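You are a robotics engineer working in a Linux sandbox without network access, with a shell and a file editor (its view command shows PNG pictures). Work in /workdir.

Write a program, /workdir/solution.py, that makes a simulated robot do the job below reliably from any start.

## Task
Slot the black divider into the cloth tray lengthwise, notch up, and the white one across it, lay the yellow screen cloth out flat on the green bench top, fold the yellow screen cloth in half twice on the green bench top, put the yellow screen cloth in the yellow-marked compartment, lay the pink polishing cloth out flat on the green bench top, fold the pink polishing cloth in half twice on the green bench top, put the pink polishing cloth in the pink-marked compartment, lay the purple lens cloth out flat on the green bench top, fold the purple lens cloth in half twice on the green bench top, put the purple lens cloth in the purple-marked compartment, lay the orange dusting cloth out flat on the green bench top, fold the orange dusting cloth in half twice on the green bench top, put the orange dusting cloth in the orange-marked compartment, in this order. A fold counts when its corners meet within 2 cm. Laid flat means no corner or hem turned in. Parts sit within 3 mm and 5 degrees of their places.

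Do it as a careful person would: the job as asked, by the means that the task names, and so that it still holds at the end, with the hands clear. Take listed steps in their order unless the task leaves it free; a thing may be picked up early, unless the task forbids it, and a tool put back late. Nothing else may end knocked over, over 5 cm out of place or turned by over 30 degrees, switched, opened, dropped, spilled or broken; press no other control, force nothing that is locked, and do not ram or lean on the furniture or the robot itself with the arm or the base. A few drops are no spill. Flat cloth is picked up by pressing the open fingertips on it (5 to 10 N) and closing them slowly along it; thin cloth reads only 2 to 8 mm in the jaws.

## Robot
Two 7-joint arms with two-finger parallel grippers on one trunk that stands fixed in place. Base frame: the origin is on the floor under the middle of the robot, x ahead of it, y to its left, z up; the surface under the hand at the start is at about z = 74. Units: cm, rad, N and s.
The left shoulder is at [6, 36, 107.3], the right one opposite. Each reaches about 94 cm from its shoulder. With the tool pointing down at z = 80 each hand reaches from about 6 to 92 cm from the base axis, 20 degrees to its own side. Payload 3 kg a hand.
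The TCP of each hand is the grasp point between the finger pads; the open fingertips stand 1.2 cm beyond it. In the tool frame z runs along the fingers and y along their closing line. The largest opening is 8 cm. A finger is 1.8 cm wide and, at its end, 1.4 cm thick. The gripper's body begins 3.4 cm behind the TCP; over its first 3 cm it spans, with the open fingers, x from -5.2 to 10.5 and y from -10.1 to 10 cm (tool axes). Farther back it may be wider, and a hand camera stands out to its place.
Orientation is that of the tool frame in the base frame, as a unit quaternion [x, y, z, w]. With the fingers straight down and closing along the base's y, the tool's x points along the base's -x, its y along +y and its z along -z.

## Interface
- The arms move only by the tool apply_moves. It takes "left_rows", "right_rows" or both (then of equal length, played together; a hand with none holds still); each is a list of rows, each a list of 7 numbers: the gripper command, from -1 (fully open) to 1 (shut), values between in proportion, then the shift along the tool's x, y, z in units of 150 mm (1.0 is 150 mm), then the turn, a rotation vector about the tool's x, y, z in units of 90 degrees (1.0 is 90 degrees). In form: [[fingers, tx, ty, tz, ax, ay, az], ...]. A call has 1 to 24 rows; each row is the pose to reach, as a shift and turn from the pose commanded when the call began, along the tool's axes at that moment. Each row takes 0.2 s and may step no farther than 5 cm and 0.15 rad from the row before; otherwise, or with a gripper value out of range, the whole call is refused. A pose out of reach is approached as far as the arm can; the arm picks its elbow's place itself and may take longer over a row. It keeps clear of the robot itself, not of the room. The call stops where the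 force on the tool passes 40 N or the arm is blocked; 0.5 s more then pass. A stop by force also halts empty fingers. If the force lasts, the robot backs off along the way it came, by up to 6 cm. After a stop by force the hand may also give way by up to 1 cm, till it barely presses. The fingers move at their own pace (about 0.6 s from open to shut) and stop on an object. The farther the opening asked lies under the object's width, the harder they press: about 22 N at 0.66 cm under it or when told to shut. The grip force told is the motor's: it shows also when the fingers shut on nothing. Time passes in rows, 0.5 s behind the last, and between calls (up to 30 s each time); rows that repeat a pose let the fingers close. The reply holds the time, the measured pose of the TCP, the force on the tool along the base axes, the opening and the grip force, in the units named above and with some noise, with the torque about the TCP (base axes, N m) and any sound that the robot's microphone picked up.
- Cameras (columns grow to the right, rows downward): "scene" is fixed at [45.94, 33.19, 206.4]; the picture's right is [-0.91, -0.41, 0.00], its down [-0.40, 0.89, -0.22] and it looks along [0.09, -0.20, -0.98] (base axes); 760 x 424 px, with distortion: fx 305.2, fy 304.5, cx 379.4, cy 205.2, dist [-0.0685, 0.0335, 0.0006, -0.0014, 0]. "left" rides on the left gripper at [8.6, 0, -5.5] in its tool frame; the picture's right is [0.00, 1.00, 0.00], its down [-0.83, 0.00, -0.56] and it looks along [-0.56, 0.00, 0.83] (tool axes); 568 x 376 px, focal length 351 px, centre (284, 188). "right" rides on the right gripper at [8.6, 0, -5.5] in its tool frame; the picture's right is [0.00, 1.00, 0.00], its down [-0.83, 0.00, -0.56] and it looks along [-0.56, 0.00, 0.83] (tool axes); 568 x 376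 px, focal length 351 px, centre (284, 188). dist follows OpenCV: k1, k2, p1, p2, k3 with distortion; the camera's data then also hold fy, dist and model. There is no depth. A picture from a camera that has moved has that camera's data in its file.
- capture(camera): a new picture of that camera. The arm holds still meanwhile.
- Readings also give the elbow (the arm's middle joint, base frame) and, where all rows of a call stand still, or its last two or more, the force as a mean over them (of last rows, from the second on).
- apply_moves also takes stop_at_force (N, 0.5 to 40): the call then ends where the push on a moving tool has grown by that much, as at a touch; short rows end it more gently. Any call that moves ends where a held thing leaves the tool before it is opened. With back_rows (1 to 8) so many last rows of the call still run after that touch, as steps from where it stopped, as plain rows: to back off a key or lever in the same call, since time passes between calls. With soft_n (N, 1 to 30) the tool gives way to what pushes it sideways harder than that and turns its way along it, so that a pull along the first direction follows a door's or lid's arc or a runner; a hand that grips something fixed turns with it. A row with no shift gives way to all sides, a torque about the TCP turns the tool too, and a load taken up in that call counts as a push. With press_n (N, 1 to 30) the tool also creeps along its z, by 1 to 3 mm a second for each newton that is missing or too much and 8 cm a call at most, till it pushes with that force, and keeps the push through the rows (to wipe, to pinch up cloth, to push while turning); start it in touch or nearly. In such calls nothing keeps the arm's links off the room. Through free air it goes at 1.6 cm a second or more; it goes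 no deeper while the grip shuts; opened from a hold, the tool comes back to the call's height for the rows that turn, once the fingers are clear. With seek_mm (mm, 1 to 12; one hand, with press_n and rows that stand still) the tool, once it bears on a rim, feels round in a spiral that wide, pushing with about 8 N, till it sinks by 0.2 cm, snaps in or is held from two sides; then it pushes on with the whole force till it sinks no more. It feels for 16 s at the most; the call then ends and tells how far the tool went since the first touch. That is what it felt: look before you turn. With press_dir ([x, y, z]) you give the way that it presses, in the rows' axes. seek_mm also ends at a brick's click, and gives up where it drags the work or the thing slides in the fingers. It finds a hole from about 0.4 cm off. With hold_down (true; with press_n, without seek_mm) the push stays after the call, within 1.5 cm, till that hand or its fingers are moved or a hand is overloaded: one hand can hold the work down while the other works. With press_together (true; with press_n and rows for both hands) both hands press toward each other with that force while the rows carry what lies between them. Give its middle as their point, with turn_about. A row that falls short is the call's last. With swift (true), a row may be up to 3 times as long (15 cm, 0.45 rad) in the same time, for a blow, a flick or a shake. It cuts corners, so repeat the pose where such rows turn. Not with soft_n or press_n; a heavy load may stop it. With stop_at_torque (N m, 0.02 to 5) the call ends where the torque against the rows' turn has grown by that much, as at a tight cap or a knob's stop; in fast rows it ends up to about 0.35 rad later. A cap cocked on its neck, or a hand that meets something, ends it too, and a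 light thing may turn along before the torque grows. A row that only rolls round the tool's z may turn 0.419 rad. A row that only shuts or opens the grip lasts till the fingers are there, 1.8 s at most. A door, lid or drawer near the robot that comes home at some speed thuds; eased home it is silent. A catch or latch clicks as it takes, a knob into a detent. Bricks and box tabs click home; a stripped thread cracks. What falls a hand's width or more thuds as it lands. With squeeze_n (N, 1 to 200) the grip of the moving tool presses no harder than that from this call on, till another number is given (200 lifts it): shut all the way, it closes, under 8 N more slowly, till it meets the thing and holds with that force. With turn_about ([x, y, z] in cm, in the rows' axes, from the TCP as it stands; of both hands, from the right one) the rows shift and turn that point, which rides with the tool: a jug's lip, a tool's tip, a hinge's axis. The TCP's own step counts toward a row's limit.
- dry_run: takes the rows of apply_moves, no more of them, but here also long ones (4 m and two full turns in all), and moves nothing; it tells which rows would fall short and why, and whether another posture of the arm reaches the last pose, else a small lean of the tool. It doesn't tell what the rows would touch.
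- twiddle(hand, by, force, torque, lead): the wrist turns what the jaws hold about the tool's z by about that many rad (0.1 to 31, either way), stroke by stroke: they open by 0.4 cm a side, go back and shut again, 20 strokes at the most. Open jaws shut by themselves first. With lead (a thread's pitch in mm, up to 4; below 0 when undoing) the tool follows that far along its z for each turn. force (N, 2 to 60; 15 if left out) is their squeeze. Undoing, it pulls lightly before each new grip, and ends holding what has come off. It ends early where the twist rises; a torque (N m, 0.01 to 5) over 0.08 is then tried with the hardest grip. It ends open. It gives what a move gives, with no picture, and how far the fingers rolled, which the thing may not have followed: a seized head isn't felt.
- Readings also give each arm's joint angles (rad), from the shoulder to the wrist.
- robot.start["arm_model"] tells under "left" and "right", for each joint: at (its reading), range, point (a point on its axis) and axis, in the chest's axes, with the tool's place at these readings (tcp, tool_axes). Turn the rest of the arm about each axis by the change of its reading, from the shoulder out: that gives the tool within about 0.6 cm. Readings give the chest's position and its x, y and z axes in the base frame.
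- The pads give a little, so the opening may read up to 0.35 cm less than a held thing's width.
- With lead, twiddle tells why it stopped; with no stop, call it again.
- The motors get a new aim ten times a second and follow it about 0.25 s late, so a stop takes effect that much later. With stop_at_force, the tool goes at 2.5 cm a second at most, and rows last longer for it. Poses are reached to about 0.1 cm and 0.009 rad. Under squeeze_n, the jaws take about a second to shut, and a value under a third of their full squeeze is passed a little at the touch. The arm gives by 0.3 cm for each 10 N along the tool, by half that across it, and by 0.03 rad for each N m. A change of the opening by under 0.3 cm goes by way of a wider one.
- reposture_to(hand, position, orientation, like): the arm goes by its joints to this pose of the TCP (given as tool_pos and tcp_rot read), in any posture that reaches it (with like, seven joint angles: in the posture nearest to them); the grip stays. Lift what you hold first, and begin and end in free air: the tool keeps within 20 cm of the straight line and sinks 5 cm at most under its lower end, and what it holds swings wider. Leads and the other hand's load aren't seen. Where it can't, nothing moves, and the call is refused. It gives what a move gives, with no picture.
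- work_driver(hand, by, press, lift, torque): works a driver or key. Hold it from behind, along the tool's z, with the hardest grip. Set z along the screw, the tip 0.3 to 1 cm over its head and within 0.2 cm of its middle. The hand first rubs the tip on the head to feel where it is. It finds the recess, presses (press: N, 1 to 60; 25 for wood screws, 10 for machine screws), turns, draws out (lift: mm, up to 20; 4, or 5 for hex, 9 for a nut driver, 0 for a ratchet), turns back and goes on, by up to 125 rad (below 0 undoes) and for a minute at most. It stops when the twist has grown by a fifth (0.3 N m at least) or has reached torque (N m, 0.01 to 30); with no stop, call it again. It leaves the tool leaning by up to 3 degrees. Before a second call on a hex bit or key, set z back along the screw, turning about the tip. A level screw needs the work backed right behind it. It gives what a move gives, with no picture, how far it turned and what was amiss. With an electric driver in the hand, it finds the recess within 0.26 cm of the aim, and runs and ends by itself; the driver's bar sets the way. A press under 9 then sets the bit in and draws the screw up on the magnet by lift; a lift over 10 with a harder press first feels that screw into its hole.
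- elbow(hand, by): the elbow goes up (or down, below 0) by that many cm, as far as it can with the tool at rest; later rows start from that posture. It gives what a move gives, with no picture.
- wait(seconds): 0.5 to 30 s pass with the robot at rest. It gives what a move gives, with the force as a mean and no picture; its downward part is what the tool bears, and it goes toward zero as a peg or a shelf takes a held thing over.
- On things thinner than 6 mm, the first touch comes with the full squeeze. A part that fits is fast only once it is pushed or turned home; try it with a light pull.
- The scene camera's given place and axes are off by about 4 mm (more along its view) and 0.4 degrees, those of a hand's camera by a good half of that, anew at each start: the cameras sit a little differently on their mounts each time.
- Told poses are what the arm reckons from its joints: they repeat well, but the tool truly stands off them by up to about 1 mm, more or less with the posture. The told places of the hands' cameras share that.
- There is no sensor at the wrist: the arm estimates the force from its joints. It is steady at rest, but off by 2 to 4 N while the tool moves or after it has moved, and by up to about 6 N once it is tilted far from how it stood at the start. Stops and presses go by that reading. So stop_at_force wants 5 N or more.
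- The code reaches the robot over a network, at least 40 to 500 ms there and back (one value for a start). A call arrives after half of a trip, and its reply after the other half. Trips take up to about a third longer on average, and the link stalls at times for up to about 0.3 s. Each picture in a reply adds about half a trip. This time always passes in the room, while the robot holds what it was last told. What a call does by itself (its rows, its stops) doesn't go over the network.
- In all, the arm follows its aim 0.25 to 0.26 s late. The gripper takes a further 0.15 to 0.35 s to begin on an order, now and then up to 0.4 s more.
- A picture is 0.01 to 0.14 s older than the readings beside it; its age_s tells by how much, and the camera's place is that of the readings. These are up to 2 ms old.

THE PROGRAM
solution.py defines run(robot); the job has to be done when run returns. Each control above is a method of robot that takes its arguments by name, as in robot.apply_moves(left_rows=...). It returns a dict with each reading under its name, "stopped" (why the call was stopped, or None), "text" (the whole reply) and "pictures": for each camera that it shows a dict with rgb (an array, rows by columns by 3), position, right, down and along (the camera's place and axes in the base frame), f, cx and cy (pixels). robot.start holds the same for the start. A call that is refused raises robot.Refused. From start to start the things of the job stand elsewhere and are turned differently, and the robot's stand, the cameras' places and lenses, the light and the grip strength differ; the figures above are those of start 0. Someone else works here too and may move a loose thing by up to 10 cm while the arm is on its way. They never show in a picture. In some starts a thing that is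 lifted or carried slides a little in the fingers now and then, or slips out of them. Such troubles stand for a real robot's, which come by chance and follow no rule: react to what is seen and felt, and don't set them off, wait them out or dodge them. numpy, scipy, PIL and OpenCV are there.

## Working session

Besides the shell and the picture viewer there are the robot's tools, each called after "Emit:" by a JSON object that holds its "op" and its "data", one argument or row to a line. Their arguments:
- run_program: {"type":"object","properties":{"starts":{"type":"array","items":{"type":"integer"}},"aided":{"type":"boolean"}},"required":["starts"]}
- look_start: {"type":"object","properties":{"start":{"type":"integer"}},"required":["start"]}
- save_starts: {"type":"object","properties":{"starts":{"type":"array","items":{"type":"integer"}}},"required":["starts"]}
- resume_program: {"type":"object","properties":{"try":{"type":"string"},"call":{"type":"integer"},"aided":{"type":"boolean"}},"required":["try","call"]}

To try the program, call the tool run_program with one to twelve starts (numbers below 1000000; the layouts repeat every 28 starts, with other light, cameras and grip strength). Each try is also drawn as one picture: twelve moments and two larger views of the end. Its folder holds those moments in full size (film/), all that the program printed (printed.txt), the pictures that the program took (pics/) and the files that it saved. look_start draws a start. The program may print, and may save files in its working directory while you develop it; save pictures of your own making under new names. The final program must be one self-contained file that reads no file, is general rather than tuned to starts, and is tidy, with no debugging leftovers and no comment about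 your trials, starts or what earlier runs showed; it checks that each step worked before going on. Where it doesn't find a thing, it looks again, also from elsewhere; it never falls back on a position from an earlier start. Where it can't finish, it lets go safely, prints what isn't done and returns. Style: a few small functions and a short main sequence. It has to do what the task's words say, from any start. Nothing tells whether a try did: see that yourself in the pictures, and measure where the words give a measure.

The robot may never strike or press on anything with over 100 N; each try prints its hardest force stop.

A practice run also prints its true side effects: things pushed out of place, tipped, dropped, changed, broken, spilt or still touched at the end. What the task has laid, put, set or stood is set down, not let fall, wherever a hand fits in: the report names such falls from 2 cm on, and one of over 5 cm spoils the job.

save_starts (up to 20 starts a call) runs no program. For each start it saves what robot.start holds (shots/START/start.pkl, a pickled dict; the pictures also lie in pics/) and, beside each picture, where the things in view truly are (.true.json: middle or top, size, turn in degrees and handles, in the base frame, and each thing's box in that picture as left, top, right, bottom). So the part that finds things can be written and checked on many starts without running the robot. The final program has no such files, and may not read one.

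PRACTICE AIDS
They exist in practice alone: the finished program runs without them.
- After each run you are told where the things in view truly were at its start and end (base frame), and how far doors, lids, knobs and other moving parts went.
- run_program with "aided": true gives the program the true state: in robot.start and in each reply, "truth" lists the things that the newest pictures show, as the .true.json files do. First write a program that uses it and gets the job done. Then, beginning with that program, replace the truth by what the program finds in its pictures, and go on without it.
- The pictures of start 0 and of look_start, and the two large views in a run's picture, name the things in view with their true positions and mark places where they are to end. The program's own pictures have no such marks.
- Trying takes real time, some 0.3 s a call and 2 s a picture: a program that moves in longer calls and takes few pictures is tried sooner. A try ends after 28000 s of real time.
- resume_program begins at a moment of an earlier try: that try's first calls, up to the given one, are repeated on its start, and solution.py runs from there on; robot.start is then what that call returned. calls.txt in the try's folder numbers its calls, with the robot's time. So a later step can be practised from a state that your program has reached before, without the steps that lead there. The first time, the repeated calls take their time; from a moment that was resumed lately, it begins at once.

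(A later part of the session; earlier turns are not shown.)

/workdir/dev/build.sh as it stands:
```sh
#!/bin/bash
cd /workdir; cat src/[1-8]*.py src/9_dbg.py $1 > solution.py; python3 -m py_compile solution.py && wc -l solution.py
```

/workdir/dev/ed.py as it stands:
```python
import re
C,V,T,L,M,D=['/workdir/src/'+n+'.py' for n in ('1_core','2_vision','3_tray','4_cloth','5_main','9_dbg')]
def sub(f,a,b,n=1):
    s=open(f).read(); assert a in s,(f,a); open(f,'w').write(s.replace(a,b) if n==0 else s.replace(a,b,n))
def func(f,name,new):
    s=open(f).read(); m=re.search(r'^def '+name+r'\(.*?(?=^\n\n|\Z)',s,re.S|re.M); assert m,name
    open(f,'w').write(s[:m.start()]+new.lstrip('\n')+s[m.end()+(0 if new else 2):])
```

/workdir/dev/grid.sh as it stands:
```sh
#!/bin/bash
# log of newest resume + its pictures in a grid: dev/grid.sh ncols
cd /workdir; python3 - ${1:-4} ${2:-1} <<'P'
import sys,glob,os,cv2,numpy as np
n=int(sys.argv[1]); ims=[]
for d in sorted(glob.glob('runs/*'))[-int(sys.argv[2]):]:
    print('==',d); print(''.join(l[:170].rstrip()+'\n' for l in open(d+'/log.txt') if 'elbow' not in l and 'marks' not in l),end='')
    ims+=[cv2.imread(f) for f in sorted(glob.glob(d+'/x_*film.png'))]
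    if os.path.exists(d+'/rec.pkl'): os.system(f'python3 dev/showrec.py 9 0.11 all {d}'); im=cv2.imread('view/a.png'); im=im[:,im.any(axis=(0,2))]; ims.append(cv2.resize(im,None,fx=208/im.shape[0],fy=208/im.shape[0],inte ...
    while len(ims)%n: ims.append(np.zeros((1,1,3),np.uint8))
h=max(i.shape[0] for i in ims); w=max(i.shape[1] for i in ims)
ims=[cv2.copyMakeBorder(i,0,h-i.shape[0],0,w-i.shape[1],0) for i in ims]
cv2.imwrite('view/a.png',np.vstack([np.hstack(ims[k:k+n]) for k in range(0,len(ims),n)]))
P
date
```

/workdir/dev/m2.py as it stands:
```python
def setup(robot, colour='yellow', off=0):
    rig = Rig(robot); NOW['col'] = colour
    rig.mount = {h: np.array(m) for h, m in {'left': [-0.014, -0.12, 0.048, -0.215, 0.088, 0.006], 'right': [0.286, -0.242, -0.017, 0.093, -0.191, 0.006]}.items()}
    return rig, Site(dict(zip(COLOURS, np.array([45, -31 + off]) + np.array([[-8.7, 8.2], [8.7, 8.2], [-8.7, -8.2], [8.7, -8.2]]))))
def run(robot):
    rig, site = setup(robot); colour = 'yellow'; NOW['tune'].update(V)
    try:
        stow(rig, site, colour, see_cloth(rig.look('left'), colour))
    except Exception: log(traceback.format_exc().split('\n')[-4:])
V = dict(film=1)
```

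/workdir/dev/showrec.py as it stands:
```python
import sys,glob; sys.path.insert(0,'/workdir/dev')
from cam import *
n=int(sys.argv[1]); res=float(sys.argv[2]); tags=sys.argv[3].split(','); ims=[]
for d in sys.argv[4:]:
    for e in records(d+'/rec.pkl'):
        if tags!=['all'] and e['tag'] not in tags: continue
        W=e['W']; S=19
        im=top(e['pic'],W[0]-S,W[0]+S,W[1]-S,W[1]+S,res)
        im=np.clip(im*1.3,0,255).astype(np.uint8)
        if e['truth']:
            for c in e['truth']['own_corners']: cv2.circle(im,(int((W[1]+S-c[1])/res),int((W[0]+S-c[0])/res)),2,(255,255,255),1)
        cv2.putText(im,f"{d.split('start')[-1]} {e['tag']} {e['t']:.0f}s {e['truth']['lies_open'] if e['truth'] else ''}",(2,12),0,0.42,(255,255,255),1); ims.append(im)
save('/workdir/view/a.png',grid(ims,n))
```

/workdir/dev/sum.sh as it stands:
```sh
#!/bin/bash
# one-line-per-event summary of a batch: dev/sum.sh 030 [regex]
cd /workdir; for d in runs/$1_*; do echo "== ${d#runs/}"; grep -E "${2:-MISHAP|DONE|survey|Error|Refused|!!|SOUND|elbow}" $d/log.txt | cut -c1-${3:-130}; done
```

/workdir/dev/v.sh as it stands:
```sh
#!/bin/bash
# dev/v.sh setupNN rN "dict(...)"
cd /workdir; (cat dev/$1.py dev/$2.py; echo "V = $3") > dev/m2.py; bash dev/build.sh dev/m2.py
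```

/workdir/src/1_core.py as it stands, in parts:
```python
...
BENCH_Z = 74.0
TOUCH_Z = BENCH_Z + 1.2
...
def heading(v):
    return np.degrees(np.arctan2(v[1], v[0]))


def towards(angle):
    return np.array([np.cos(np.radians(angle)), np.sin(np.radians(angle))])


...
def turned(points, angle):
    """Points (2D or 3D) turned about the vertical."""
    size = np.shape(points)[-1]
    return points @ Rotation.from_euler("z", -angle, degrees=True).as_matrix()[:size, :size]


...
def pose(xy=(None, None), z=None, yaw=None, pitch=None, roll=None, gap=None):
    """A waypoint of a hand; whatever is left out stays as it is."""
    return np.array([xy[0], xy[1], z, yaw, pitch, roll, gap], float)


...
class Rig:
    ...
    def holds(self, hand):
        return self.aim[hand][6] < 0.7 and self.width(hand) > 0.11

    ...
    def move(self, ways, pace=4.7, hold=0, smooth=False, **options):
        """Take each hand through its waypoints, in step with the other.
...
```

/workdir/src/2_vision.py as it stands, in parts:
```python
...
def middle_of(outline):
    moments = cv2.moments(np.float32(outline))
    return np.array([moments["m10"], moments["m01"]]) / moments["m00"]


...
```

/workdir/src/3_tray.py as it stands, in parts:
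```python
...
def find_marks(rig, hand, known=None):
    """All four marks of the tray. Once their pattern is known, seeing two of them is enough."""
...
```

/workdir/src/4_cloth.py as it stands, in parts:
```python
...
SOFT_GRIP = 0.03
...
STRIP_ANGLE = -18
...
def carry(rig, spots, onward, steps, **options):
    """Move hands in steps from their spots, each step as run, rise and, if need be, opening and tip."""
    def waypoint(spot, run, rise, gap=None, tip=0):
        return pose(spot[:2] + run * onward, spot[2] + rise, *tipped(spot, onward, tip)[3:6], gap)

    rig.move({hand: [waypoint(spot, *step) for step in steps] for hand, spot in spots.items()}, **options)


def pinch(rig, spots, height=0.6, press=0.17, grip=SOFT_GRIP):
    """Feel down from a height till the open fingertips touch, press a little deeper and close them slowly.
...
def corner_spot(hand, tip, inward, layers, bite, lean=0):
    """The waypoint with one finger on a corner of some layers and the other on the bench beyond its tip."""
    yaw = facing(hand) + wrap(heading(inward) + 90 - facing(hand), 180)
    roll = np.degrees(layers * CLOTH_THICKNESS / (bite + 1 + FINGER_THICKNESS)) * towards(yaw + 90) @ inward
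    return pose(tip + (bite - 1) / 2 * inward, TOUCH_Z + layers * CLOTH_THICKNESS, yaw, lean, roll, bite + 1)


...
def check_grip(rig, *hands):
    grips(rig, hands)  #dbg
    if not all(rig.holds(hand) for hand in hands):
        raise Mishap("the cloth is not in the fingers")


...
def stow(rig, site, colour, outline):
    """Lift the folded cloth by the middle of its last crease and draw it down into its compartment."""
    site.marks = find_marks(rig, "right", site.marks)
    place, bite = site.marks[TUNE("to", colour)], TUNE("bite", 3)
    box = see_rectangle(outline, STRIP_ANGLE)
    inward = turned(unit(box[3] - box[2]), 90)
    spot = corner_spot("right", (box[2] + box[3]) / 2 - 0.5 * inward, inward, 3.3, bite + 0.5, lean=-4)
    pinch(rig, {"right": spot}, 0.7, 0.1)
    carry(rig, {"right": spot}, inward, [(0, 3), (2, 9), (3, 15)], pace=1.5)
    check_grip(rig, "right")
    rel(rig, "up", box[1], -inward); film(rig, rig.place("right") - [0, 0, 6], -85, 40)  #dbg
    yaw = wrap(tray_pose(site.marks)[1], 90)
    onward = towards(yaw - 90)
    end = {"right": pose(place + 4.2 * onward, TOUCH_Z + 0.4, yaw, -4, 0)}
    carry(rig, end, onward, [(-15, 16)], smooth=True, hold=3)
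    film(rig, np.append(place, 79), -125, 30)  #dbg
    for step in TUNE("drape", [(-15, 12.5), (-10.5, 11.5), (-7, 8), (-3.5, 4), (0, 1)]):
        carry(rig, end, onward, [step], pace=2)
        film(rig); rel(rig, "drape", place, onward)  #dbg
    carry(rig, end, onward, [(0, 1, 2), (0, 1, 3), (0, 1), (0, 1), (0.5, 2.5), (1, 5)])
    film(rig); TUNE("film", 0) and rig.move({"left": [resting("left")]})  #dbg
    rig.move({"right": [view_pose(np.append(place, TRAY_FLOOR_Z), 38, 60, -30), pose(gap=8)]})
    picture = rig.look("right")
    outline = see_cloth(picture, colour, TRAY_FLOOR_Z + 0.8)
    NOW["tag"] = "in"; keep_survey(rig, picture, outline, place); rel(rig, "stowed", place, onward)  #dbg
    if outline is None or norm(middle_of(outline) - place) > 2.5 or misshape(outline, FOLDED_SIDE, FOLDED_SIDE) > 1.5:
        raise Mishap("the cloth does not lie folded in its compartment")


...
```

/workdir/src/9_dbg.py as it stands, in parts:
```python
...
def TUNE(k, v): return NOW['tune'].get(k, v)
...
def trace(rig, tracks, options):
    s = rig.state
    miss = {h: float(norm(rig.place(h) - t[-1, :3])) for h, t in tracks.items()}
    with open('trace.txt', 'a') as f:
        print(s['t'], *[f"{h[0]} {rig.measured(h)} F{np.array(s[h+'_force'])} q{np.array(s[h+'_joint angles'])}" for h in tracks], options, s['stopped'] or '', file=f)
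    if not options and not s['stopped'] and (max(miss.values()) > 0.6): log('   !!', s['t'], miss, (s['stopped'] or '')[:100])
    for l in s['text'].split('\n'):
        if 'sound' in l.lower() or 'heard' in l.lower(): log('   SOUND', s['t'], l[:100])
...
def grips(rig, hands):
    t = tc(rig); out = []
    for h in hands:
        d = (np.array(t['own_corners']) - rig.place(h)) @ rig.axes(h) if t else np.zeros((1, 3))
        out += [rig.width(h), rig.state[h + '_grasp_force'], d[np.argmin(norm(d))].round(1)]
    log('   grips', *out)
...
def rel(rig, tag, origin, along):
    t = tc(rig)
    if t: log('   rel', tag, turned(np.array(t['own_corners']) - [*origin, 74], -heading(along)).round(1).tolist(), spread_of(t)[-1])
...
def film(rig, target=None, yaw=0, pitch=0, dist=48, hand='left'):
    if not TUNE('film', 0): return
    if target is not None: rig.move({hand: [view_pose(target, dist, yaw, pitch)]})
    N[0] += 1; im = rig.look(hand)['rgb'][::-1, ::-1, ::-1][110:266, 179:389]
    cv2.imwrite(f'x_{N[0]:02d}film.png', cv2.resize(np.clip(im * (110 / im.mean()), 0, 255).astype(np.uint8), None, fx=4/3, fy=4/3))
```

View /workdir/view/a.png

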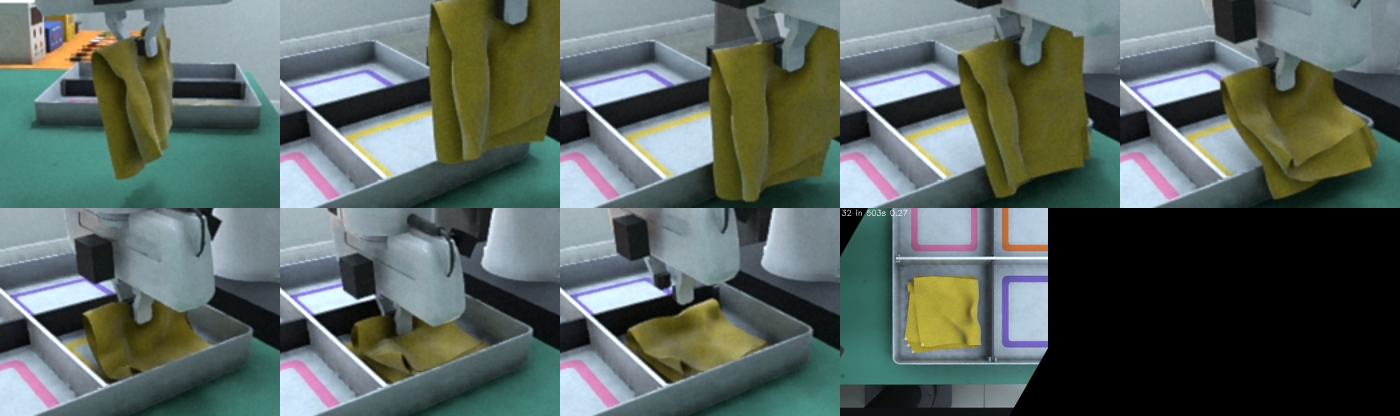

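```bash
cd /workdir && python3 - <<'P'
exec(open('dev/ed.py').read())
func(L,'scoop','''def scooping(edge, inward, run, z, roll=0.7, gap=6.5, turn=0):
    """The waypoint that has the tip of the right hand's lower pad some way in from an edge, at height z."""
    offset, lift = turned([gap / 2, TOUCH_Z - BENCH_Z], roll)
    return pose(edge + run * inward + offset * turned(inward, turn), z + lift, heading(inward) % 360 + turn - 90, 0, roll, gap)


def scoop(rig, hem, inward):
    """Turn up all layers of a hem like a page, with one finger of the right hand, and close the other on them."""
    rig.move({"right": [scooping(hem, inward, -1.2, BENCH_Z + rise, turn=25) for rise in (8, 3, 1, 0.5)]})
    rig.move({"right": [pose(z=TOUCH_Z - 0.3)]}, pace=0.08, stop_at_force=5)
    floor = rig.place("right")[2] - scooping(hem, inward, 0, 0.05)[2]
    steps = ((-1.2, 0, 0.7, 6.5, 25), (0.6, 0, 0.7, 6.5, 25), (0.9, 0.4, 0.7, 6.5, 25), (1.4, 1, 10, 6.5, 25),
             (2.2, 1.5, 24, 4.5, 15), (4.4, 2.6, 26, SOFT_GRIP, 10))
    rig.move({"right": [scooping(hem, inward, run, floor + rise, *rest) for run, rise, *rest in steps]}, pace=0.35, hold=2)
    return rig.holds("right")


def take_crease(rig, middle, inward):
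    """Wedge a finger of the right hand under a crease, turn it up and close the other finger on it."""
    rig.move({"right": [scooping(middle, inward, -1.5, BENCH_Z + rise, 18, 7) for rise in (8, 3, 1.5, 0.8)]})
    steps = TUNE("crease", ((-1.2, 0.6, 18, 7), (0.6, 0.6, 18, 7), (1.1, 1.3, 24, 7), (2, 2.4, 26, 4.5), (4, 3.8, 26, SOFT_GRIP)))
    for k in range(len(steps) - 1) if TUNE("film", 0) else ():  #dbg
        rig.move({"right": [scooping(middle, inward, steps[0][0], BENCH_Z + steps[0][1], *steps[0][2:])]}, pace=0.35); steps = steps[1:]  #dbg
        film(rig, None if k else np.append(middle + 3 * inward, 76), heading(inward) % 360 - 270, 40, 34)  #dbg
    rig.move({"right": [scooping(middle, inward, run, BENCH_Z + rise, *rest) for run, rise, *rest in steps]}, pace=0.35, hold=2)
    film(rig); grips(rig, ["right"])  #dbg
    rig.move({"right": [scooping(middle, inward, run, BENCH_Z + rise, roll, SOFT_GRIP) for run, rise, roll in ((5, 8, 15), (6, 15, 0))]}, pace=1.5)
    check_grip(rig, "right")
''')
sub(L,'''    spot = corner_spot("right", (box[2] + box[3]) / 2 - 0.5 * inward, inward, 3.3, bite + 0.5, lean=-4)
    pinch(rig, {"right": spot}, 0.7, 0.1)
    carry(rig, {"right": spot}, inward, [(0, 3), (2, 9), (3, 15)], pace=1.5)
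    check_grip(rig, "right")
    rel(rig, "up", box[1], -inward); film(rig, rig.place("right") - [0, 0, 6], -85, 40)  #dbg
''','''    take_crease(rig, (box[2] + box[3]) / 2, inward)
    rel(rig, "up", box[1], -inward); film(rig, rig.place("right") - [0, 0, 6], -85, 40)  #dbg
''')
sub(L,'''    site.marks = find_marks(rig, "right", site.marks)
    place, bite = site.marks[TUNE("to", colour)], TUNE("bite", 3)
''','''    rel(rig, "before", middle_of(outline), towards(STRIP_ANGLE))  #dbg
    site.marks = find_marks(rig, "right", site.marks)
    place = site.marks[TUNE("to", colour)]
''')
sub(L,'''    for step in TUNE("drape", [(-15, 12.5), (-10.5, 11.5), (-7, 8), (-3.5, 4), (0, 1)]):
        carry(rig, end, onward, [step], pace=2)
        film(rig); rel(rig, "drape", place, onward)  #dbg
''','''    carry(rig, end, onward, TUNE("drape", [(-15, 13), (-11, 12.5), (-7.5, 8.5), (-3.5, 4), (0, 1)]), pace=2)
    film(rig); rel(rig, "drape", place, onward)  #dbg
''')
sub(L,'place + 4.2 * onward, TOUCH_Z + 0.4, yaw, -4, 0','place + 4.5 * onward, TOUCH_Z + 0.4, yaw, 0, 0')
P
bash dev/v.sh setup32 r11 "dict(film=1)"
```

```text
1225 solution.py
```

Emit:
{"op": "resume_program", "data": {
  "try": "072_start32",
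  "call": 194,
  "aided": true
}}

```text
start 32: the program ran to its end; ended at 501 s after 28 calls; force stops 0; side effects: none; picture: runs/077_start32/film.png
truly, at the start (base frame, cm): black divider middle [68.6, 5.7, 76.5], turned -80.0 degrees; white divider middle [73.8, 6.6, 76.5], turned -80.0 degrees; yellow screen cloth middle [35.2, 27.4, 75.7], its own corners [[38.9, 26.5, 74.1], [34.3, 35.1, 74.1], [31.3, 21.8, 74.6], [36.6, 16.1, 74.2]], 22% lying open; green bench top top [63.0, 2.5, 74.0], turned 90.0 degrees; yellow-marked compartment top [36.3, -22.8, 74.4], turned -90.0 degrees; pink polishing cloth middle [37.8, 51.6, 75.8], its own corners [[39.9, 44.9, 74.1], [32.3, 53.0, 74.1], [33.4, 63.5, 74.1], [42.4, 48.2, 74.2]], 38% lying open; pink-marked compartment top [53.7, -22.8, 74.4], turned -90.0 degrees; purple lens cloth middle [59.2, 52.7, 75.5], its own corners [[61.9, 57.5, 74.1], [56.0, 63.1, 74.1], [49.4, 58.6, 75.8], [58.7, 49.1, 74.1]], 38% lying open; purple-marked compartment top [36.3, -39.2, 74.4], turned -90.0 degrees; orange dusting cloth middle [64.5, 19.1, 77.4], its own corners [[62.5, 12.9, 74.9], [57.1, 19.4, 74.1], [61.9, 18.4, 78.7], [74.6, 16.9, 77.0]], 23% lying open; orange-marked compartment top [53.7, -39.2, 74.4], turned -90.0 degrees; divider stand middle [71.2, 6.1, 75.0], turned -80.0 degrees; cloth tray middle [45.0, -31.0, 76.0], turned -90.0 degrees
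truly, at the end (base frame, cm): black divider middle [45.0, -31.0, 76.1], turned -180.0 degrees; white divider middle [45.0, -30.9, 76.1], turned -90.0 degrees; yellow screen cloth middle [35.9, -22.0, 74.9], its own corners [[30.6, -15.8, 75.1], [30.2, -16.4, 75.3], [29.7, -16.6, 74.5], [30.6, -15.7, 74.7]], 27% lying open; green bench top top [63.0, 2.5, 74.0], turned 90.0 degrees; yellow-marked compartment top [36.3, -22.8, 74.4], turned -90.0 degrees; pink polishing cloth middle [37.8, 51.6, 75.8], its own corners [[39.9, 44.9, 74.1], [32.3, 53.0, 74.1], [33.4, 63.5, 74.1], [42.4, 48.2, 74.2]], 38% lying open; pink-marked compartment top [53.7, -22.8, 74.4], turned -90.0 degrees; purple lens cloth middle [59.2, 52.7, 75.5], its own corners [[61.9, 57.5, 74.1], [56.0, 63.1, 74.1], [49.4, 58.6, 75.8], [58.7, 49.1, 74.1]], 38% lying open; purple-marked compartment top [36.3, -39.2, 74.4], turned -90.0 degrees; orange dusting cloth middle [84.3, 33.4, 76.1], its own corners [[79.6, 31.6, 74.1], [77.7, 32.6, 74.1], [78.4, 37.2, 74.2], [85.6, 31.7, 74.1]], 25% lying open; orange-marked compartment top [53.7, -39.2, 74.4], turned -90.0 degrees; cloth tray middle [45.0, -31.0, 76.0], turned -90.0 degrees
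```

```bash
cd /workdir && bash dev/grid.sh 5
```

```text
== runs/077_start32
   rel before [[-6.3, -5.8, 0.5], [-6.2, -6.2, 0.7], [-5.6, -6.1, 0.1], [-5.3, -6.5, 0.2]] 1.2
   grips 0.39 28.1 [6.2 5.3 7.8]
   grips 0.36 27.9 [ 5.8 -0.7 12.7]
   rel up [[7.2, 0.6, 3.0], [7.1, 0.3, 3.6], [9.0, 0.7, 3.4], [7.9, 0.8, 2.8]] 1.9
   rel drape [[-6.9, -5.6, 1.1], [-6.3, -6.1, 1.3], [-6.1, -6.6, 0.5], [-7.0, -5.7, 0.7]] 1.4
 survey yellow in t 500.6 area 156 (0.27, 76.6) [0.4 0.7 1.  1.  1.3 1.3]
   rel stowed [[-6.9, -5.7, 1.1], [-6.3, -6.1, 1.3], [-6.1, -6.6, 0.5], [-7.0, -5.7, 0.7]] 1.3
  shape [12.43 12.37 12.64 12.64] blunt 0.59 ragged 0.43
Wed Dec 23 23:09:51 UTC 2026
```

View /workdir/view/a.png

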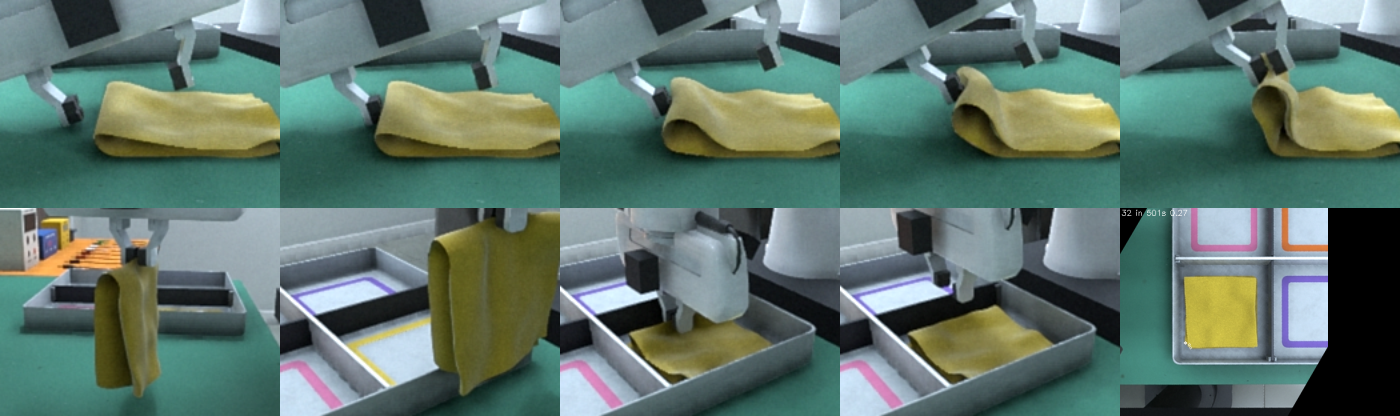

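```bash
cd /workdir && grep -n "def edge_spot\|def lay_by_hem\|def lay_down\|def stroke" runs/038_start57/solution.py; sed -n '/^def edge_spot/,/^def /p;/^def lay_by_hem/,/^def /p;/^def lay_down/,/^def /p' runs/038_start57/solution.py; bash dev/sum.sh 032 "survey|MISHAP" 90; cat dev/t1.py; cat dev/setup57.py
```

```text
585:def stroke_off(rig, spots, onward, height, length):
771:def lay_down(rig, place, span, ahead, stroke):
846:def lay_by_hem(rig, site, left, right):
def lay_down(rig, place, span, ahead, stroke):
    """Draw a cloth that hangs between the hands onto the bench, backward, till the hands are at a place."""
    spots, onward = abreast(place, span, ahead), -towards(ahead)
    swing_round(rig, spots, onward, -23, 27)
    corners(rig, "hanging")  #dbg
    carry(rig, spots, onward, [(-22.5, 22), (-17.5, 17), (-3.5, 2.8), (0, 0.6)], pace=2.5)
    stroke_off(rig, spots, onward, 0.45, stroke)


def open_in_air(rig, site, colour):
def lay_by_hem(rig, site, left, right):
    """Lift a cloth by both corners of its far hem, turn it over and draw it out flat."""
    along = unit(right - left)
    inward = turned(along, -90)
    spots = pair(left + 1.7 * along + 1.2 * inward, right - 1.7 * along + 1.2 * inward, gap=4)
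    pinch(rig, spots, 0.8, inward, thickness=0.15)
    carry(rig, spots, inward, [(2.5, 3)], pace=1.5)
    check_grip(rig, *SIDE)
    carry(rig, spots, inward, [(8, CLOTH_SIDE + 3)], pace=3.5)
    lay_down(rig, site.work - [7.5, 0], norm(right - left) - 3.4, 0, stroke=6.5)


def lay_flat(rig, site, colour):
== 032_start57
 survey yellow  t 460.8 area 560 (0.91, 74.6) [18.9 19.  25.2 25.3 31.3 31.8]
MISHAP the cloth is not in the fingers
 survey yellow  t 482.3 area 521 (0.84, 75.5) [17.  19.  24.  25.  29.9 30.8]
 survey yellow  t 518.2 area 550 (0.87, 74.9) [19.1 19.2 24.7 25.4 31.  32.1]
MISHAP the cloth is not in the fingers
 survey yellow  t 541.2 area 460 (0.75, 76.9) [13.7 16.7 22.3 24.8 27.4 28.5]
 survey yellow  t 576.3 area 618 (0.99, 75.8) [23.6 24.4 24.5 25.3 33.7 35.4]
MISHAP the cloth is not in the fingers
 survey yellow  t 599.1 area 565 (0.9, 76.9) [19.4 24.3 24.8 24.8 31.  34.8]
 survey yellow  t 644.0 area 499 (0.79, 77.0) [12.5 19.5 22.6 25.  25.6 30.8]
exec(open('/workdir/dev/mock.py').read())
Mock.elbow=lambda s,hand,by: s.s
H=[e for s in (1,3) for e in pickle.load(open(f'/workdir/runs/012_start{s}/hang.pkl','rb'))]
shapes=[]
for e in H:
    sh=np.mgrid[-13:13:0.3,-13:13:0.3,-36:-4:0.3].reshape(3,-1).T; g=np.r_[HANG_AXIS,HANG_Z]
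    miss=[]
    for i,turn in ((1,-60),(2,-30),(4,30),(6,90)):
        p=e['views'][i]['pic']; m=cv2.drawContours(np.zeros((376,568),np.uint8),[max(contours(tint_mask(p,'yellow',True)),key=cv2.contourArea)],0,1,-1)
        miss.append(beside(p,m,g+turned(sh,-SIDE[e['holder']]*turn)))
    a,b=np.sort(miss,0).swapaxes(0,1); miss=np.maximum(a[-2],b[-1])
    mg=miss[np.argmin(sh[:,2]+3*miss)]+.3; shapes.append((sh[miss<mg],mg))
def box(x0,x1,y0,y1):
    c=np.array([[x0,y0],[x1,y0],[x1,y1],[x0,y1],[x0,y0]]); return np.float32(np.vstack([np.linspace(c[i],c[i+1],100) for i in range(4)]))
real_shape=hanging_shape; lying_corner=lambda rig,h,c,o: rig.place(h)[:2]-6*towards(STRIP_ANGLE)
for off in (-10,0,10):
    print('off',off); rig=Rig(Mock()); tray=np.array([45,-31.+off]); marks=dict(zip(COLOURS,tray+np.array([[-8.7,8.2],[8.7,8.2],[-8.7,-8.2],[8.7,-8.2]])))
    site=Site(marks); y=site.work[1]; see_marks=lambda p: marks; shot=lambda *a:0
    seq=[shapes[0],shapes[1]] if off else [shapes[0],shapes[0],shapes[1]]
    hanging_mask=lambda p,c: np.ones((376,568),np.uint8); beside=lambda p,m,x: np.array([10.*(x[:,2]<HANG_Z+seq[0][0][:,2].min())]*2)
    hanging_shape=lambda *a: (real_shape(*a),seq.pop(0))[1]
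    def rb(c,l,w,a): return np.float32(c+turned(box(-l/2,l/2,-w/2,w/2),a))
    W=site.work; m=marks['purple']; O=[box(50,63,off+35,off+50),rb(W+[2,0],14,25,0),rb(W,25,25,0),rb(W,25,12.8,STRIP_ANGLE),rb(W-6*towards(STRIP_ANGLE),12.8,12.8,STRIP_ANGLE),rb(m,12.8,12.8,0)]
    see_cloth=lambda p,c,*a: O.pop(0) if c=='purple' else None
    do_cloth(rig,site,'purple'); set_down(rig,site); print(rig.state['t'])
def setup(robot, colour='yellow', off=0):
    rig = Rig(robot); NOW['col'] = colour
    rig.mount = {h: np.array(m) for h, m in {'left': [-0.117, 0.039, 0.052, -0.169, 0.196, -0.032], 'right': [-0.017, 0.028, -0.062, 0.098, -0.296, 0.011]}.items()}
    return rig, Site(dict(zip(COLOURS, np.array([45, -31 + off]) + np.array([[-8.7, 8.2], [8.7, 8.2], [-8.7, -8.2], [8.7, -8.2]]))))
```

```bash
cd /workdir && for s in 38 57 61 68; do echo == $s; grep -n -m2 -B2 "blocked\|force" <(grep -v "stop_at_force" runs/046_start$s/trace.txt) | sed 's/  */ /g' | cut -c1-420 | head -6; done
```

```text
== 38
29-109.6 r [ 47.91 -0.93 99.13 101.47 84.64 0.42 0.24] F[-2.4 -0.3 0.5] q[ 0.3 0.25 0.04 2.31 1.62 1.41 -2.56] {} 
30-112.3 l [ 50.01 6.51 116.02 -89.83 45. 0.02 0.41] F[-1.3 1. 0.1] q[ 1.88 -0.99 -1.22 2.31 -0.43 0.74 -0.71] r [ 49.95 -6.61 116.03 90.03 45.33 -0.27 0.24] F[-1.7 -0.1 0.3] q[ 0.27 -0.26 0.12 2.27 0.93 1. -1.65] {} 
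31:114.2 l [ 49.85 13.64 116.14 -90.9 45.22 0.9 8.01] F[-0.2 0.1 -0.7] q[ 1.7 -1.11 -1.16 2.37 -0.45 0.87 -0.79] r [ 50.03 -6.51 118.18 89.98 44.9 -0.17 0.24] F[-2.3 -0.5 -0.3] q[ 0.27 -0.27 0.12 2.23 0.9 1.04 -1.6 ] {} stopped in row 7 (left hand): the force on the tool passed its limit at 40 N (the readings are from after the stop); the commanded pose is now the measured one
32:115.6 l [ 49.7 13.63 116.17 -91.24 45.07 0.86 8.01] F[0. 0. 0.8] q[ 1.7 -1.11 -1.16 2.37 -0.45 0.87 -0.8 ] {} stopped in row 5 (left hand): the arm was blocked (forearm on something outside); the commanded pose is now the measured one
== 57
116-520.7 r [ 49.94 -1.97 108.85 103.38 85.09 -1.37 0.3 ] F[-2.1 1.7 1.6] q[ 0.32 0.09 -0.02 2.27 1.58 1.45 -2.35] {} 
117-523.2 l [ 50.08 6.51 115.99 -90.24 44.82 0.36 0.18] F[ 0.8 0. -0.5] q[ 1.43 -0.45 -0.9 2.31 0.47 0.76 -1.36] r [ 49.99 -6.45 116.04 90.07 44.54 -0.38 0.3 ] F[-0.1 3. 0.1] q[ 0.29 -0.26 0.11 2.26 0.91 0.99 -1.64] {} 
118:525.7 l [ 50.04 23.68 115.71 -90.08 45.88 -0.23 7.99] F[ 1.5 0.5 -1.4] q[ 1.14 -0.69 -0.96 2.38 0.27 1. -1.46] r [ 49.91 -6.35 120.92 88.98 44.02 0.59 0.3 ] F[-1.6 2.3 0.9] q[ 0.29 -0.28 0.1 2.17 0.85 1.08 -1.52] {} stopped in row 9 (left hand): the arm was blocked (forearm on something outside); the commanded pose is now the measured one
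119:527.9 l [ 50.15 23.79 114.82 -91.01 46.85 0.08 7.99] F[ 1.1 0.8 -0.5] q[ 1.12 -0.65 -0.97 2.39 0.32 1. -1.53] r [ 49.88 -5.99 121.1 86.28 40.91 0.7 0.3 ] F[0.4 1.8 0.5] q[ 0.28 -0.29 0.13 2.17 0.79 1.05 -1.43] {} stopped in row 2 (left hand): the arm was blocked (forearm on something outside); the commanded pose is now the measured one
== 61
125-572.9 r [ 50.3 -4.16 109.43 102.31 85.22 -0.07 0.29] F[-0.7 2.2 3.8] q[ 0.23 0.07 0.02 2.27 1.54 1.48 -2.34] {} 
126-577.3 l [ 50.06 6.57 115.94 -89.02 45.44 -0.23 0.21] F[ 4. 1. -3.2] q[ 1.38 -0.43 -0.86 2.31 0.53 0.76 -1.38] r [ 49.98 -6.45 116.02 90.17 44.72 -0.42 0.29] F[-1.7 2.5 2.4] q[ 0.22 -0.26 0.17 2.26 0.93 1.01 -1.65] {} 
127:581.1 l [ 50.16 23.97 112.22 -94.85 50.16 0.03 7.96] F[ 2.4 0.4 -2.6] q[ 1.16 -0.62 -1.06 2.39 0.4 1.03 -1.68] r [ 50.1 -4.29 122.5 78.68 29.37 0.96 0.29] F[-1. 1.3 1.5] q[ 0.17 -0.27 0.3 2.06 0.56 1.07 -1.11] {} stopped in row 11 (left hand): the arm was blocked; the commanded pose is now the measured one
128:583.8 l [ 50.11 24.1 107.41 -99.83 56.38 0.48 7.96] F[ 2.8 1.2 -3.1] q[ 1.29 -0.56 -1.26 2.4 0.53 1.06 -1.92] r [ 49.96 -1.37 124.14 66.01 9.7 -0.01 0.29] F[-0.7 0.3 1.5] q[ 0.14 -0.11 0.47 1.78 0.14 1.31 -0.57] {} stopped in row 5 (left hand): the arm was blocked (forearm on something outside); the commanded pose is now the measured one
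== 68
162-649.2 l [ 49.99 6.52 115.97 -89.97 44.82 -0.27 0.21] F[-1.9 0.1 1.9] q[ 1.21 -0.35 -0.72 2.29 0.63 0.83 -1.46] r [ 50.08 -6.53 115.95 90.19 44.9 -0.26 0.2 ] F[ 1.4 -0.9 0.4] q[ 0.3 -0.25 0.1 2.26 0.92 1. -1.64] {} 
163-652.8 l [ 50.1 23.95 104.94 -101.96 60.16 0.08 8. ] F[-4.4 -1.5 3.5] q[ 1.4 -0.5 -1.4 2.38 0.61 1.12 -2.06] r [ 49.99 0.07 125.04 60.16 -0.24 0.27 0.19] F[ 2.2 -0.5 0.7] q[ 0.25 0.04 0.45 1.55 -0.02 1.55 -0.35] {} 
164:655.6 r [ 49.93 -0.01 124.93 33.61 -0.15 0.29 0.19] F[-0.1 -0.7 1.4] q[ 0.26 0.04 0.44 1.56 -0.01 1.54 0.11] l [ 53.68 24.29 101.51 -102.43 67.01 0.25 8. ] F[-3.2 -3.5 1.5] q[ 1.75 -0.56 -1.77 2.26 0.65 1.14 -2.15] {} stopped in row 7 (left hand): the arm was blocked; the commanded pose is now the measured one
165:657.0 r [ 50. 0.01 124.94 26.82 -0.06 0.25 0.19] F[1.2 0.3 0.6] q[ 0.26 0.04 0.43 1.56 -0.01 1.54 0.23] l [ 54.5 24.39 100.71 -102.84 68.71 0.52 8. ] F[-3.4 -2.6 2. ] q[ 1.8 -0.62 -1.83 2.23 0.63 1.14 -2.16] {} stopped in row 3 (left hand): the arm was blocked; the commanded pose is now the measured one
```

```bash
cd /workdir && cat dev/kin.py dev/mock.py | cut -c1-220; echo; python3 - <<'P'
import re
for run,(a,b) in (('046_start38',(60,116)),('046_start57',(488,526)),('046_start32',(55,135))):
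    print(run)
    for l in open(f'runs/{run}/trace.txt'):
        t=float(l.split()[0])
        m=re.search(r' l \[([^\]]*)\] F\[[^\]]*\] q\[([^\]]*)\]',l)
        if a<t<b and m: print(t,[round(float(x)) for x in m[1].split()[:5]],' '.join(m[2].split()[:4]))
P
```

```text
import numpy as np, pickle
from scipy.spatial.transform import Rotation as Rot
M=pickle.load(open('/workdir/shots/0/start.pkl','rb'))['arm_model']
DOWN=np.diag([-1.,1,-1])
def tool(yaw=0.0, pitch=0.0, roll=0.0): return Rot.from_euler('ZYX', [yaw, -pitch, roll], degrees=True).as_matrix() @ DOWN
def fk(h,q):
    m=M[h]; R=np.eye(3); t=np.array([0,0,107.3]); P=[];A=[]
    for i in range(7):
        p=np.array(m['point'][i]); a=np.array(m['axis'][i]); a/=np.linalg.norm(a)
        P.append(R@p+t); A.append(R@a)
        Q=Rot.from_rotvec(a*(q[i]-m['at'][i])).as_matrix(); t=t+R@(p-Q@p); R=R@Q
    return R@m['tcp']+t, R@np.array(m['tool_axes']).T, np.array(P), np.array(A)
def ik(h,q,p,R,it=30):
    q=np.array(q,float); lim=np.array(M[h]['range'])
    for _ in range(it):
        x,Q,P,A=fk(h,q); e=np.r_[(p-x)/100,Rot.from_matrix(R@Q.T).as_rotvec()*0.3]
        if np.abs(e).max()<2e-4: break
        J=np.vstack([np.cross(A,x-P).T/100,A.T*0.3])
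        free=np.ones(7)
        for _ in range(3):
            Jf=J*free; dq=Jf.T@np.linalg.solve(Jf@Jf.T+1e-4*np.eye(6),e)
            bad=((q<=lim[:,0]+1e-6)&(dq<0))|((q>=lim[:,1]-1e-6)&(dq>0))
            if not bad.any(): break
            free[bad]=0
        q=np.clip(q+dq*min(1,0.2/np.abs(dq).max()),lim[:,0],lim[:,1])
    return q,np.abs(e).max()*100
def track(h,q,p,R):
    x,Q,_,_=fk(h,q); rv=Rot.from_matrix(R@Q.T).as_rotvec(); p=np.array(p,float)
    n=int(max(np.linalg.norm(p-x)/3,np.linalg.norm(rv)/0.1))+1
    for a in np.arange(1,n+1)/n: q,e=ik(h,q,x+a*(p-x),Rot.from_rotvec(a*rv).as_matrix()@Q)
    return q,e
"""Kinematic stand-in: checks row limits, reach and Python errors of the motion routines."""
import sys,pickle,os; sys.path.insert(0,'/workdir/dev')
import kin, cam
from clear import clear
import numpy as np
from scipy.spatial.transform import Rotation as Rot
class Mock:
    class Refused(Exception): pass
    def __init__(s):
        s.start=pickle.load(open('/workdir/shots/0/start.pkl','rb')); s.s={k:v for k,v in s.start.items() if k!='pictures'}; s.s['text']=''; s.pics=[]
    def apply_moves(s,**k):
        st=dict(s.s)
        for h in ('left','right'):
            rows=k.get(h+'_rows')
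            if rows is None: continue
            assert 1<=len(rows)<=24; n=len(rows)
            p0=np.array(st[h+'_tool_pos']); R0=Rot.from_quat(st[h+'_tcp_rot']).as_matrix(); p,R=p0,R0; q=st[h+'_joint angles']; worst=0
            for r in rows:
                assert np.isfinite(r).all()
                p2=p0+R0@np.array(r[1:4])*15; R2=R0@Rot.from_rotvec(np.array(r[4:])*np.pi/2).as_matrix()
                assert np.linalg.norm(p2-p)<5 and Rot.from_matrix(R.T@R2).magnitude()<0.15,(p2-p,Rot.from_matrix(R.T@R2).magnitude())
                p,R=p2,R2; q,e=kin.ik(h,q,p,R); worst=max(worst,e)
            if worst>0.3: print('  short',h,round(worst,1),p,q,[f.function for f in __import__('inspect').stack()[4:6]])
            st[h+'_tool_pos']=p; st[h+'_tcp_rot']=Rot.from_matrix(R).as_quat(); st[h+'_joint angles']=q; st[h+'_width']=max(0.2,4*(1-rows[-1][0]))
        c=clear(st['left_joint angles'],st['right_joint angles']); Q=np.array([st['left_joint angles'],st['right_joint angles']])
        if c<18.5 or Q[:,3].max()>2.92 or Q[:,3].min()<.75 or abs(Q[:,2]).max()>1.3: print('  tight %.0f'%c,Q[:,:4].ravel(),st['left_tool_pos'].round(),st['right_tool_pos'].round(),[f.function for f in __import__('inspec
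        st['t']=round(st['t']+0.2*n+0.8,1); st['stopped']=None; s.s=st; return st
    def reposture_to(s,hand,position,orientation,like):
        st=dict(s.s); q,e=kin.ik(hand,like,np.array(position),Rot.from_quat(orientation).as_matrix(),100); st[hand+'_joint angles']=q; st['t']+=3; s.s=st; return st
    def capture(s,camera): return {'pictures':{camera:s.pics.pop(0) if s.pics else s.start['pictures'][camera]}}
os.chdir('/tmp'); exec(open('/workdir/solution.py').read())

046_start38
65.9 [37, 25, 77, 0, 0] 1.09 0.33 -0.48 2.79
69.8 [37, 25, 76, 0, 0] 1.04 0.38 -0.42 2.75
75.3 [37, 25, 76, 0, 0] 1.03 0.38 -0.42 2.75
78.9 [39, 22, 107, 0, 0] 1.16 -0.77 -0.69 2.62
84.8 [50, 0, 125, -130, 0] 2.51 -0.37 -1.55 1.54
86.9 [50, 0, 125, -158, 0] 2.52 -0.48 -1.48 1.54
88.3 [50, 0, 125, -158, 0] 2.52 -0.48 -1.48 1.54
91.2 [50, 0, 125, -113, 0] 2.49 -0.31 -1.59 1.55
94.1 [50, 0, 125, -68, 0] 2.54 -0.19 -1.72 1.55
96.9 [50, 0, 125, -23, 0] 2.56 -0.12 -1.8 1.57
100.9 [50, 0, 125, -58, 0] 2.51 -0.21 -1.68 1.56
112.3 [50, 7, 116, -90, 45] 1.88 -0.99 -1.22 2.31
114.2 [50, 14, 116, -91, 45] 1.7 -1.11 -1.16 2.37
115.6 [50, 14, 116, -91, 45] 1.7 -1.11 -1.16 2.37
046_start57
492.6 [50, 0, 125, -130, 0] 1.48 0.06 -0.83 1.56
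494.8 [50, 0, 125, -158, 0] 1.45 0.05 -0.79 1.56
497.3 [50, 0, 125, -158, 0] 1.45 0.05 -0.79 1.56
500.6 [50, 0, 125, -113, 0] 1.43 0.05 -0.76 1.56
503.9 [50, 0, 125, -68, 0] 1.41 0.04 -0.74 1.57
507.3 [50, 0, 125, -23, 0] 1.39 0.06 -0.73 1.55
512.0 [50, 0, 125, -78, 0] 1.32 0.04 -0.66 1.56
523.2 [50, 7, 116, -90, 45] 1.43 -0.45 -0.9 2.31
525.7 [50, 24, 116, -90, 46] 1.14 -0.69 -0.96 2.38
046_start32
57.1 [72, 34, 102, 0, 0] 0.19 0.4 -0.18 1.66
59.7 [53, 35, 119, -10, -25] 0.2 0.02 -0.16 1.71
63.9 [37, 21, 77, 0, 0] 0.4 0.27 0.03 2.84
66.8 [37, 21, 76, 0, 0] 0.41 0.3 0.02 2.83
71.9 [37, 21, 76, 0, 0] 0.42 0.31 0.01 2.83
74.5 [40, 18, 107, 0, 0] 0.36 -0.51 0.14 2.58
79.8 [50, 0, 125, -130, 0] 0.63 0.04 0.06 1.56
81.8 [50, 0, 125, -158, 0] 0.61 0.04 0.07 1.56
83.1 [50, 0, 125, -158, 0] 0.61 0.04 0.07 1.56
85.9 [50, 0, 125, -113, 0] 0.61 0.03 0.08 1.57
88.7 [50, 0, 125, -68, 0] 0.61 0.04 0.08 1.57
91.5 [50, 0, 125, -23, 0] 0.61 0.04 0.08 1.56
95.0 [50, 0, 125, -64, 0] 0.59 0.04 0.09 1.56
102.2 [50, 13, 108, -91, 15] 0.59 -0.21 -0.17 2.31
105.4 [65, 28, 102, -72, 3] 0.41 0.18 -0.3 1.98
109.3 [42, 21, 76, -72, 3] 0.47 0.35 0.01 2.7
112.7 [38, 19, 81, -72, 3] 0.61 0.13 -0.07 2.83
115.5 [48, 6, 110, -90, -28] 0.74 0.08 0.01 1.87
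119.5 [52, 22, 76, -121, 0] 0.43 0.48 -0.1 2.42
121.5 [52, 22, 75, -121, 0] 0.42 0.49 -0.09 2.41
133.4 [52, 22, 75, -121, 0] 0.42 0.49 -0.09 2.42
```

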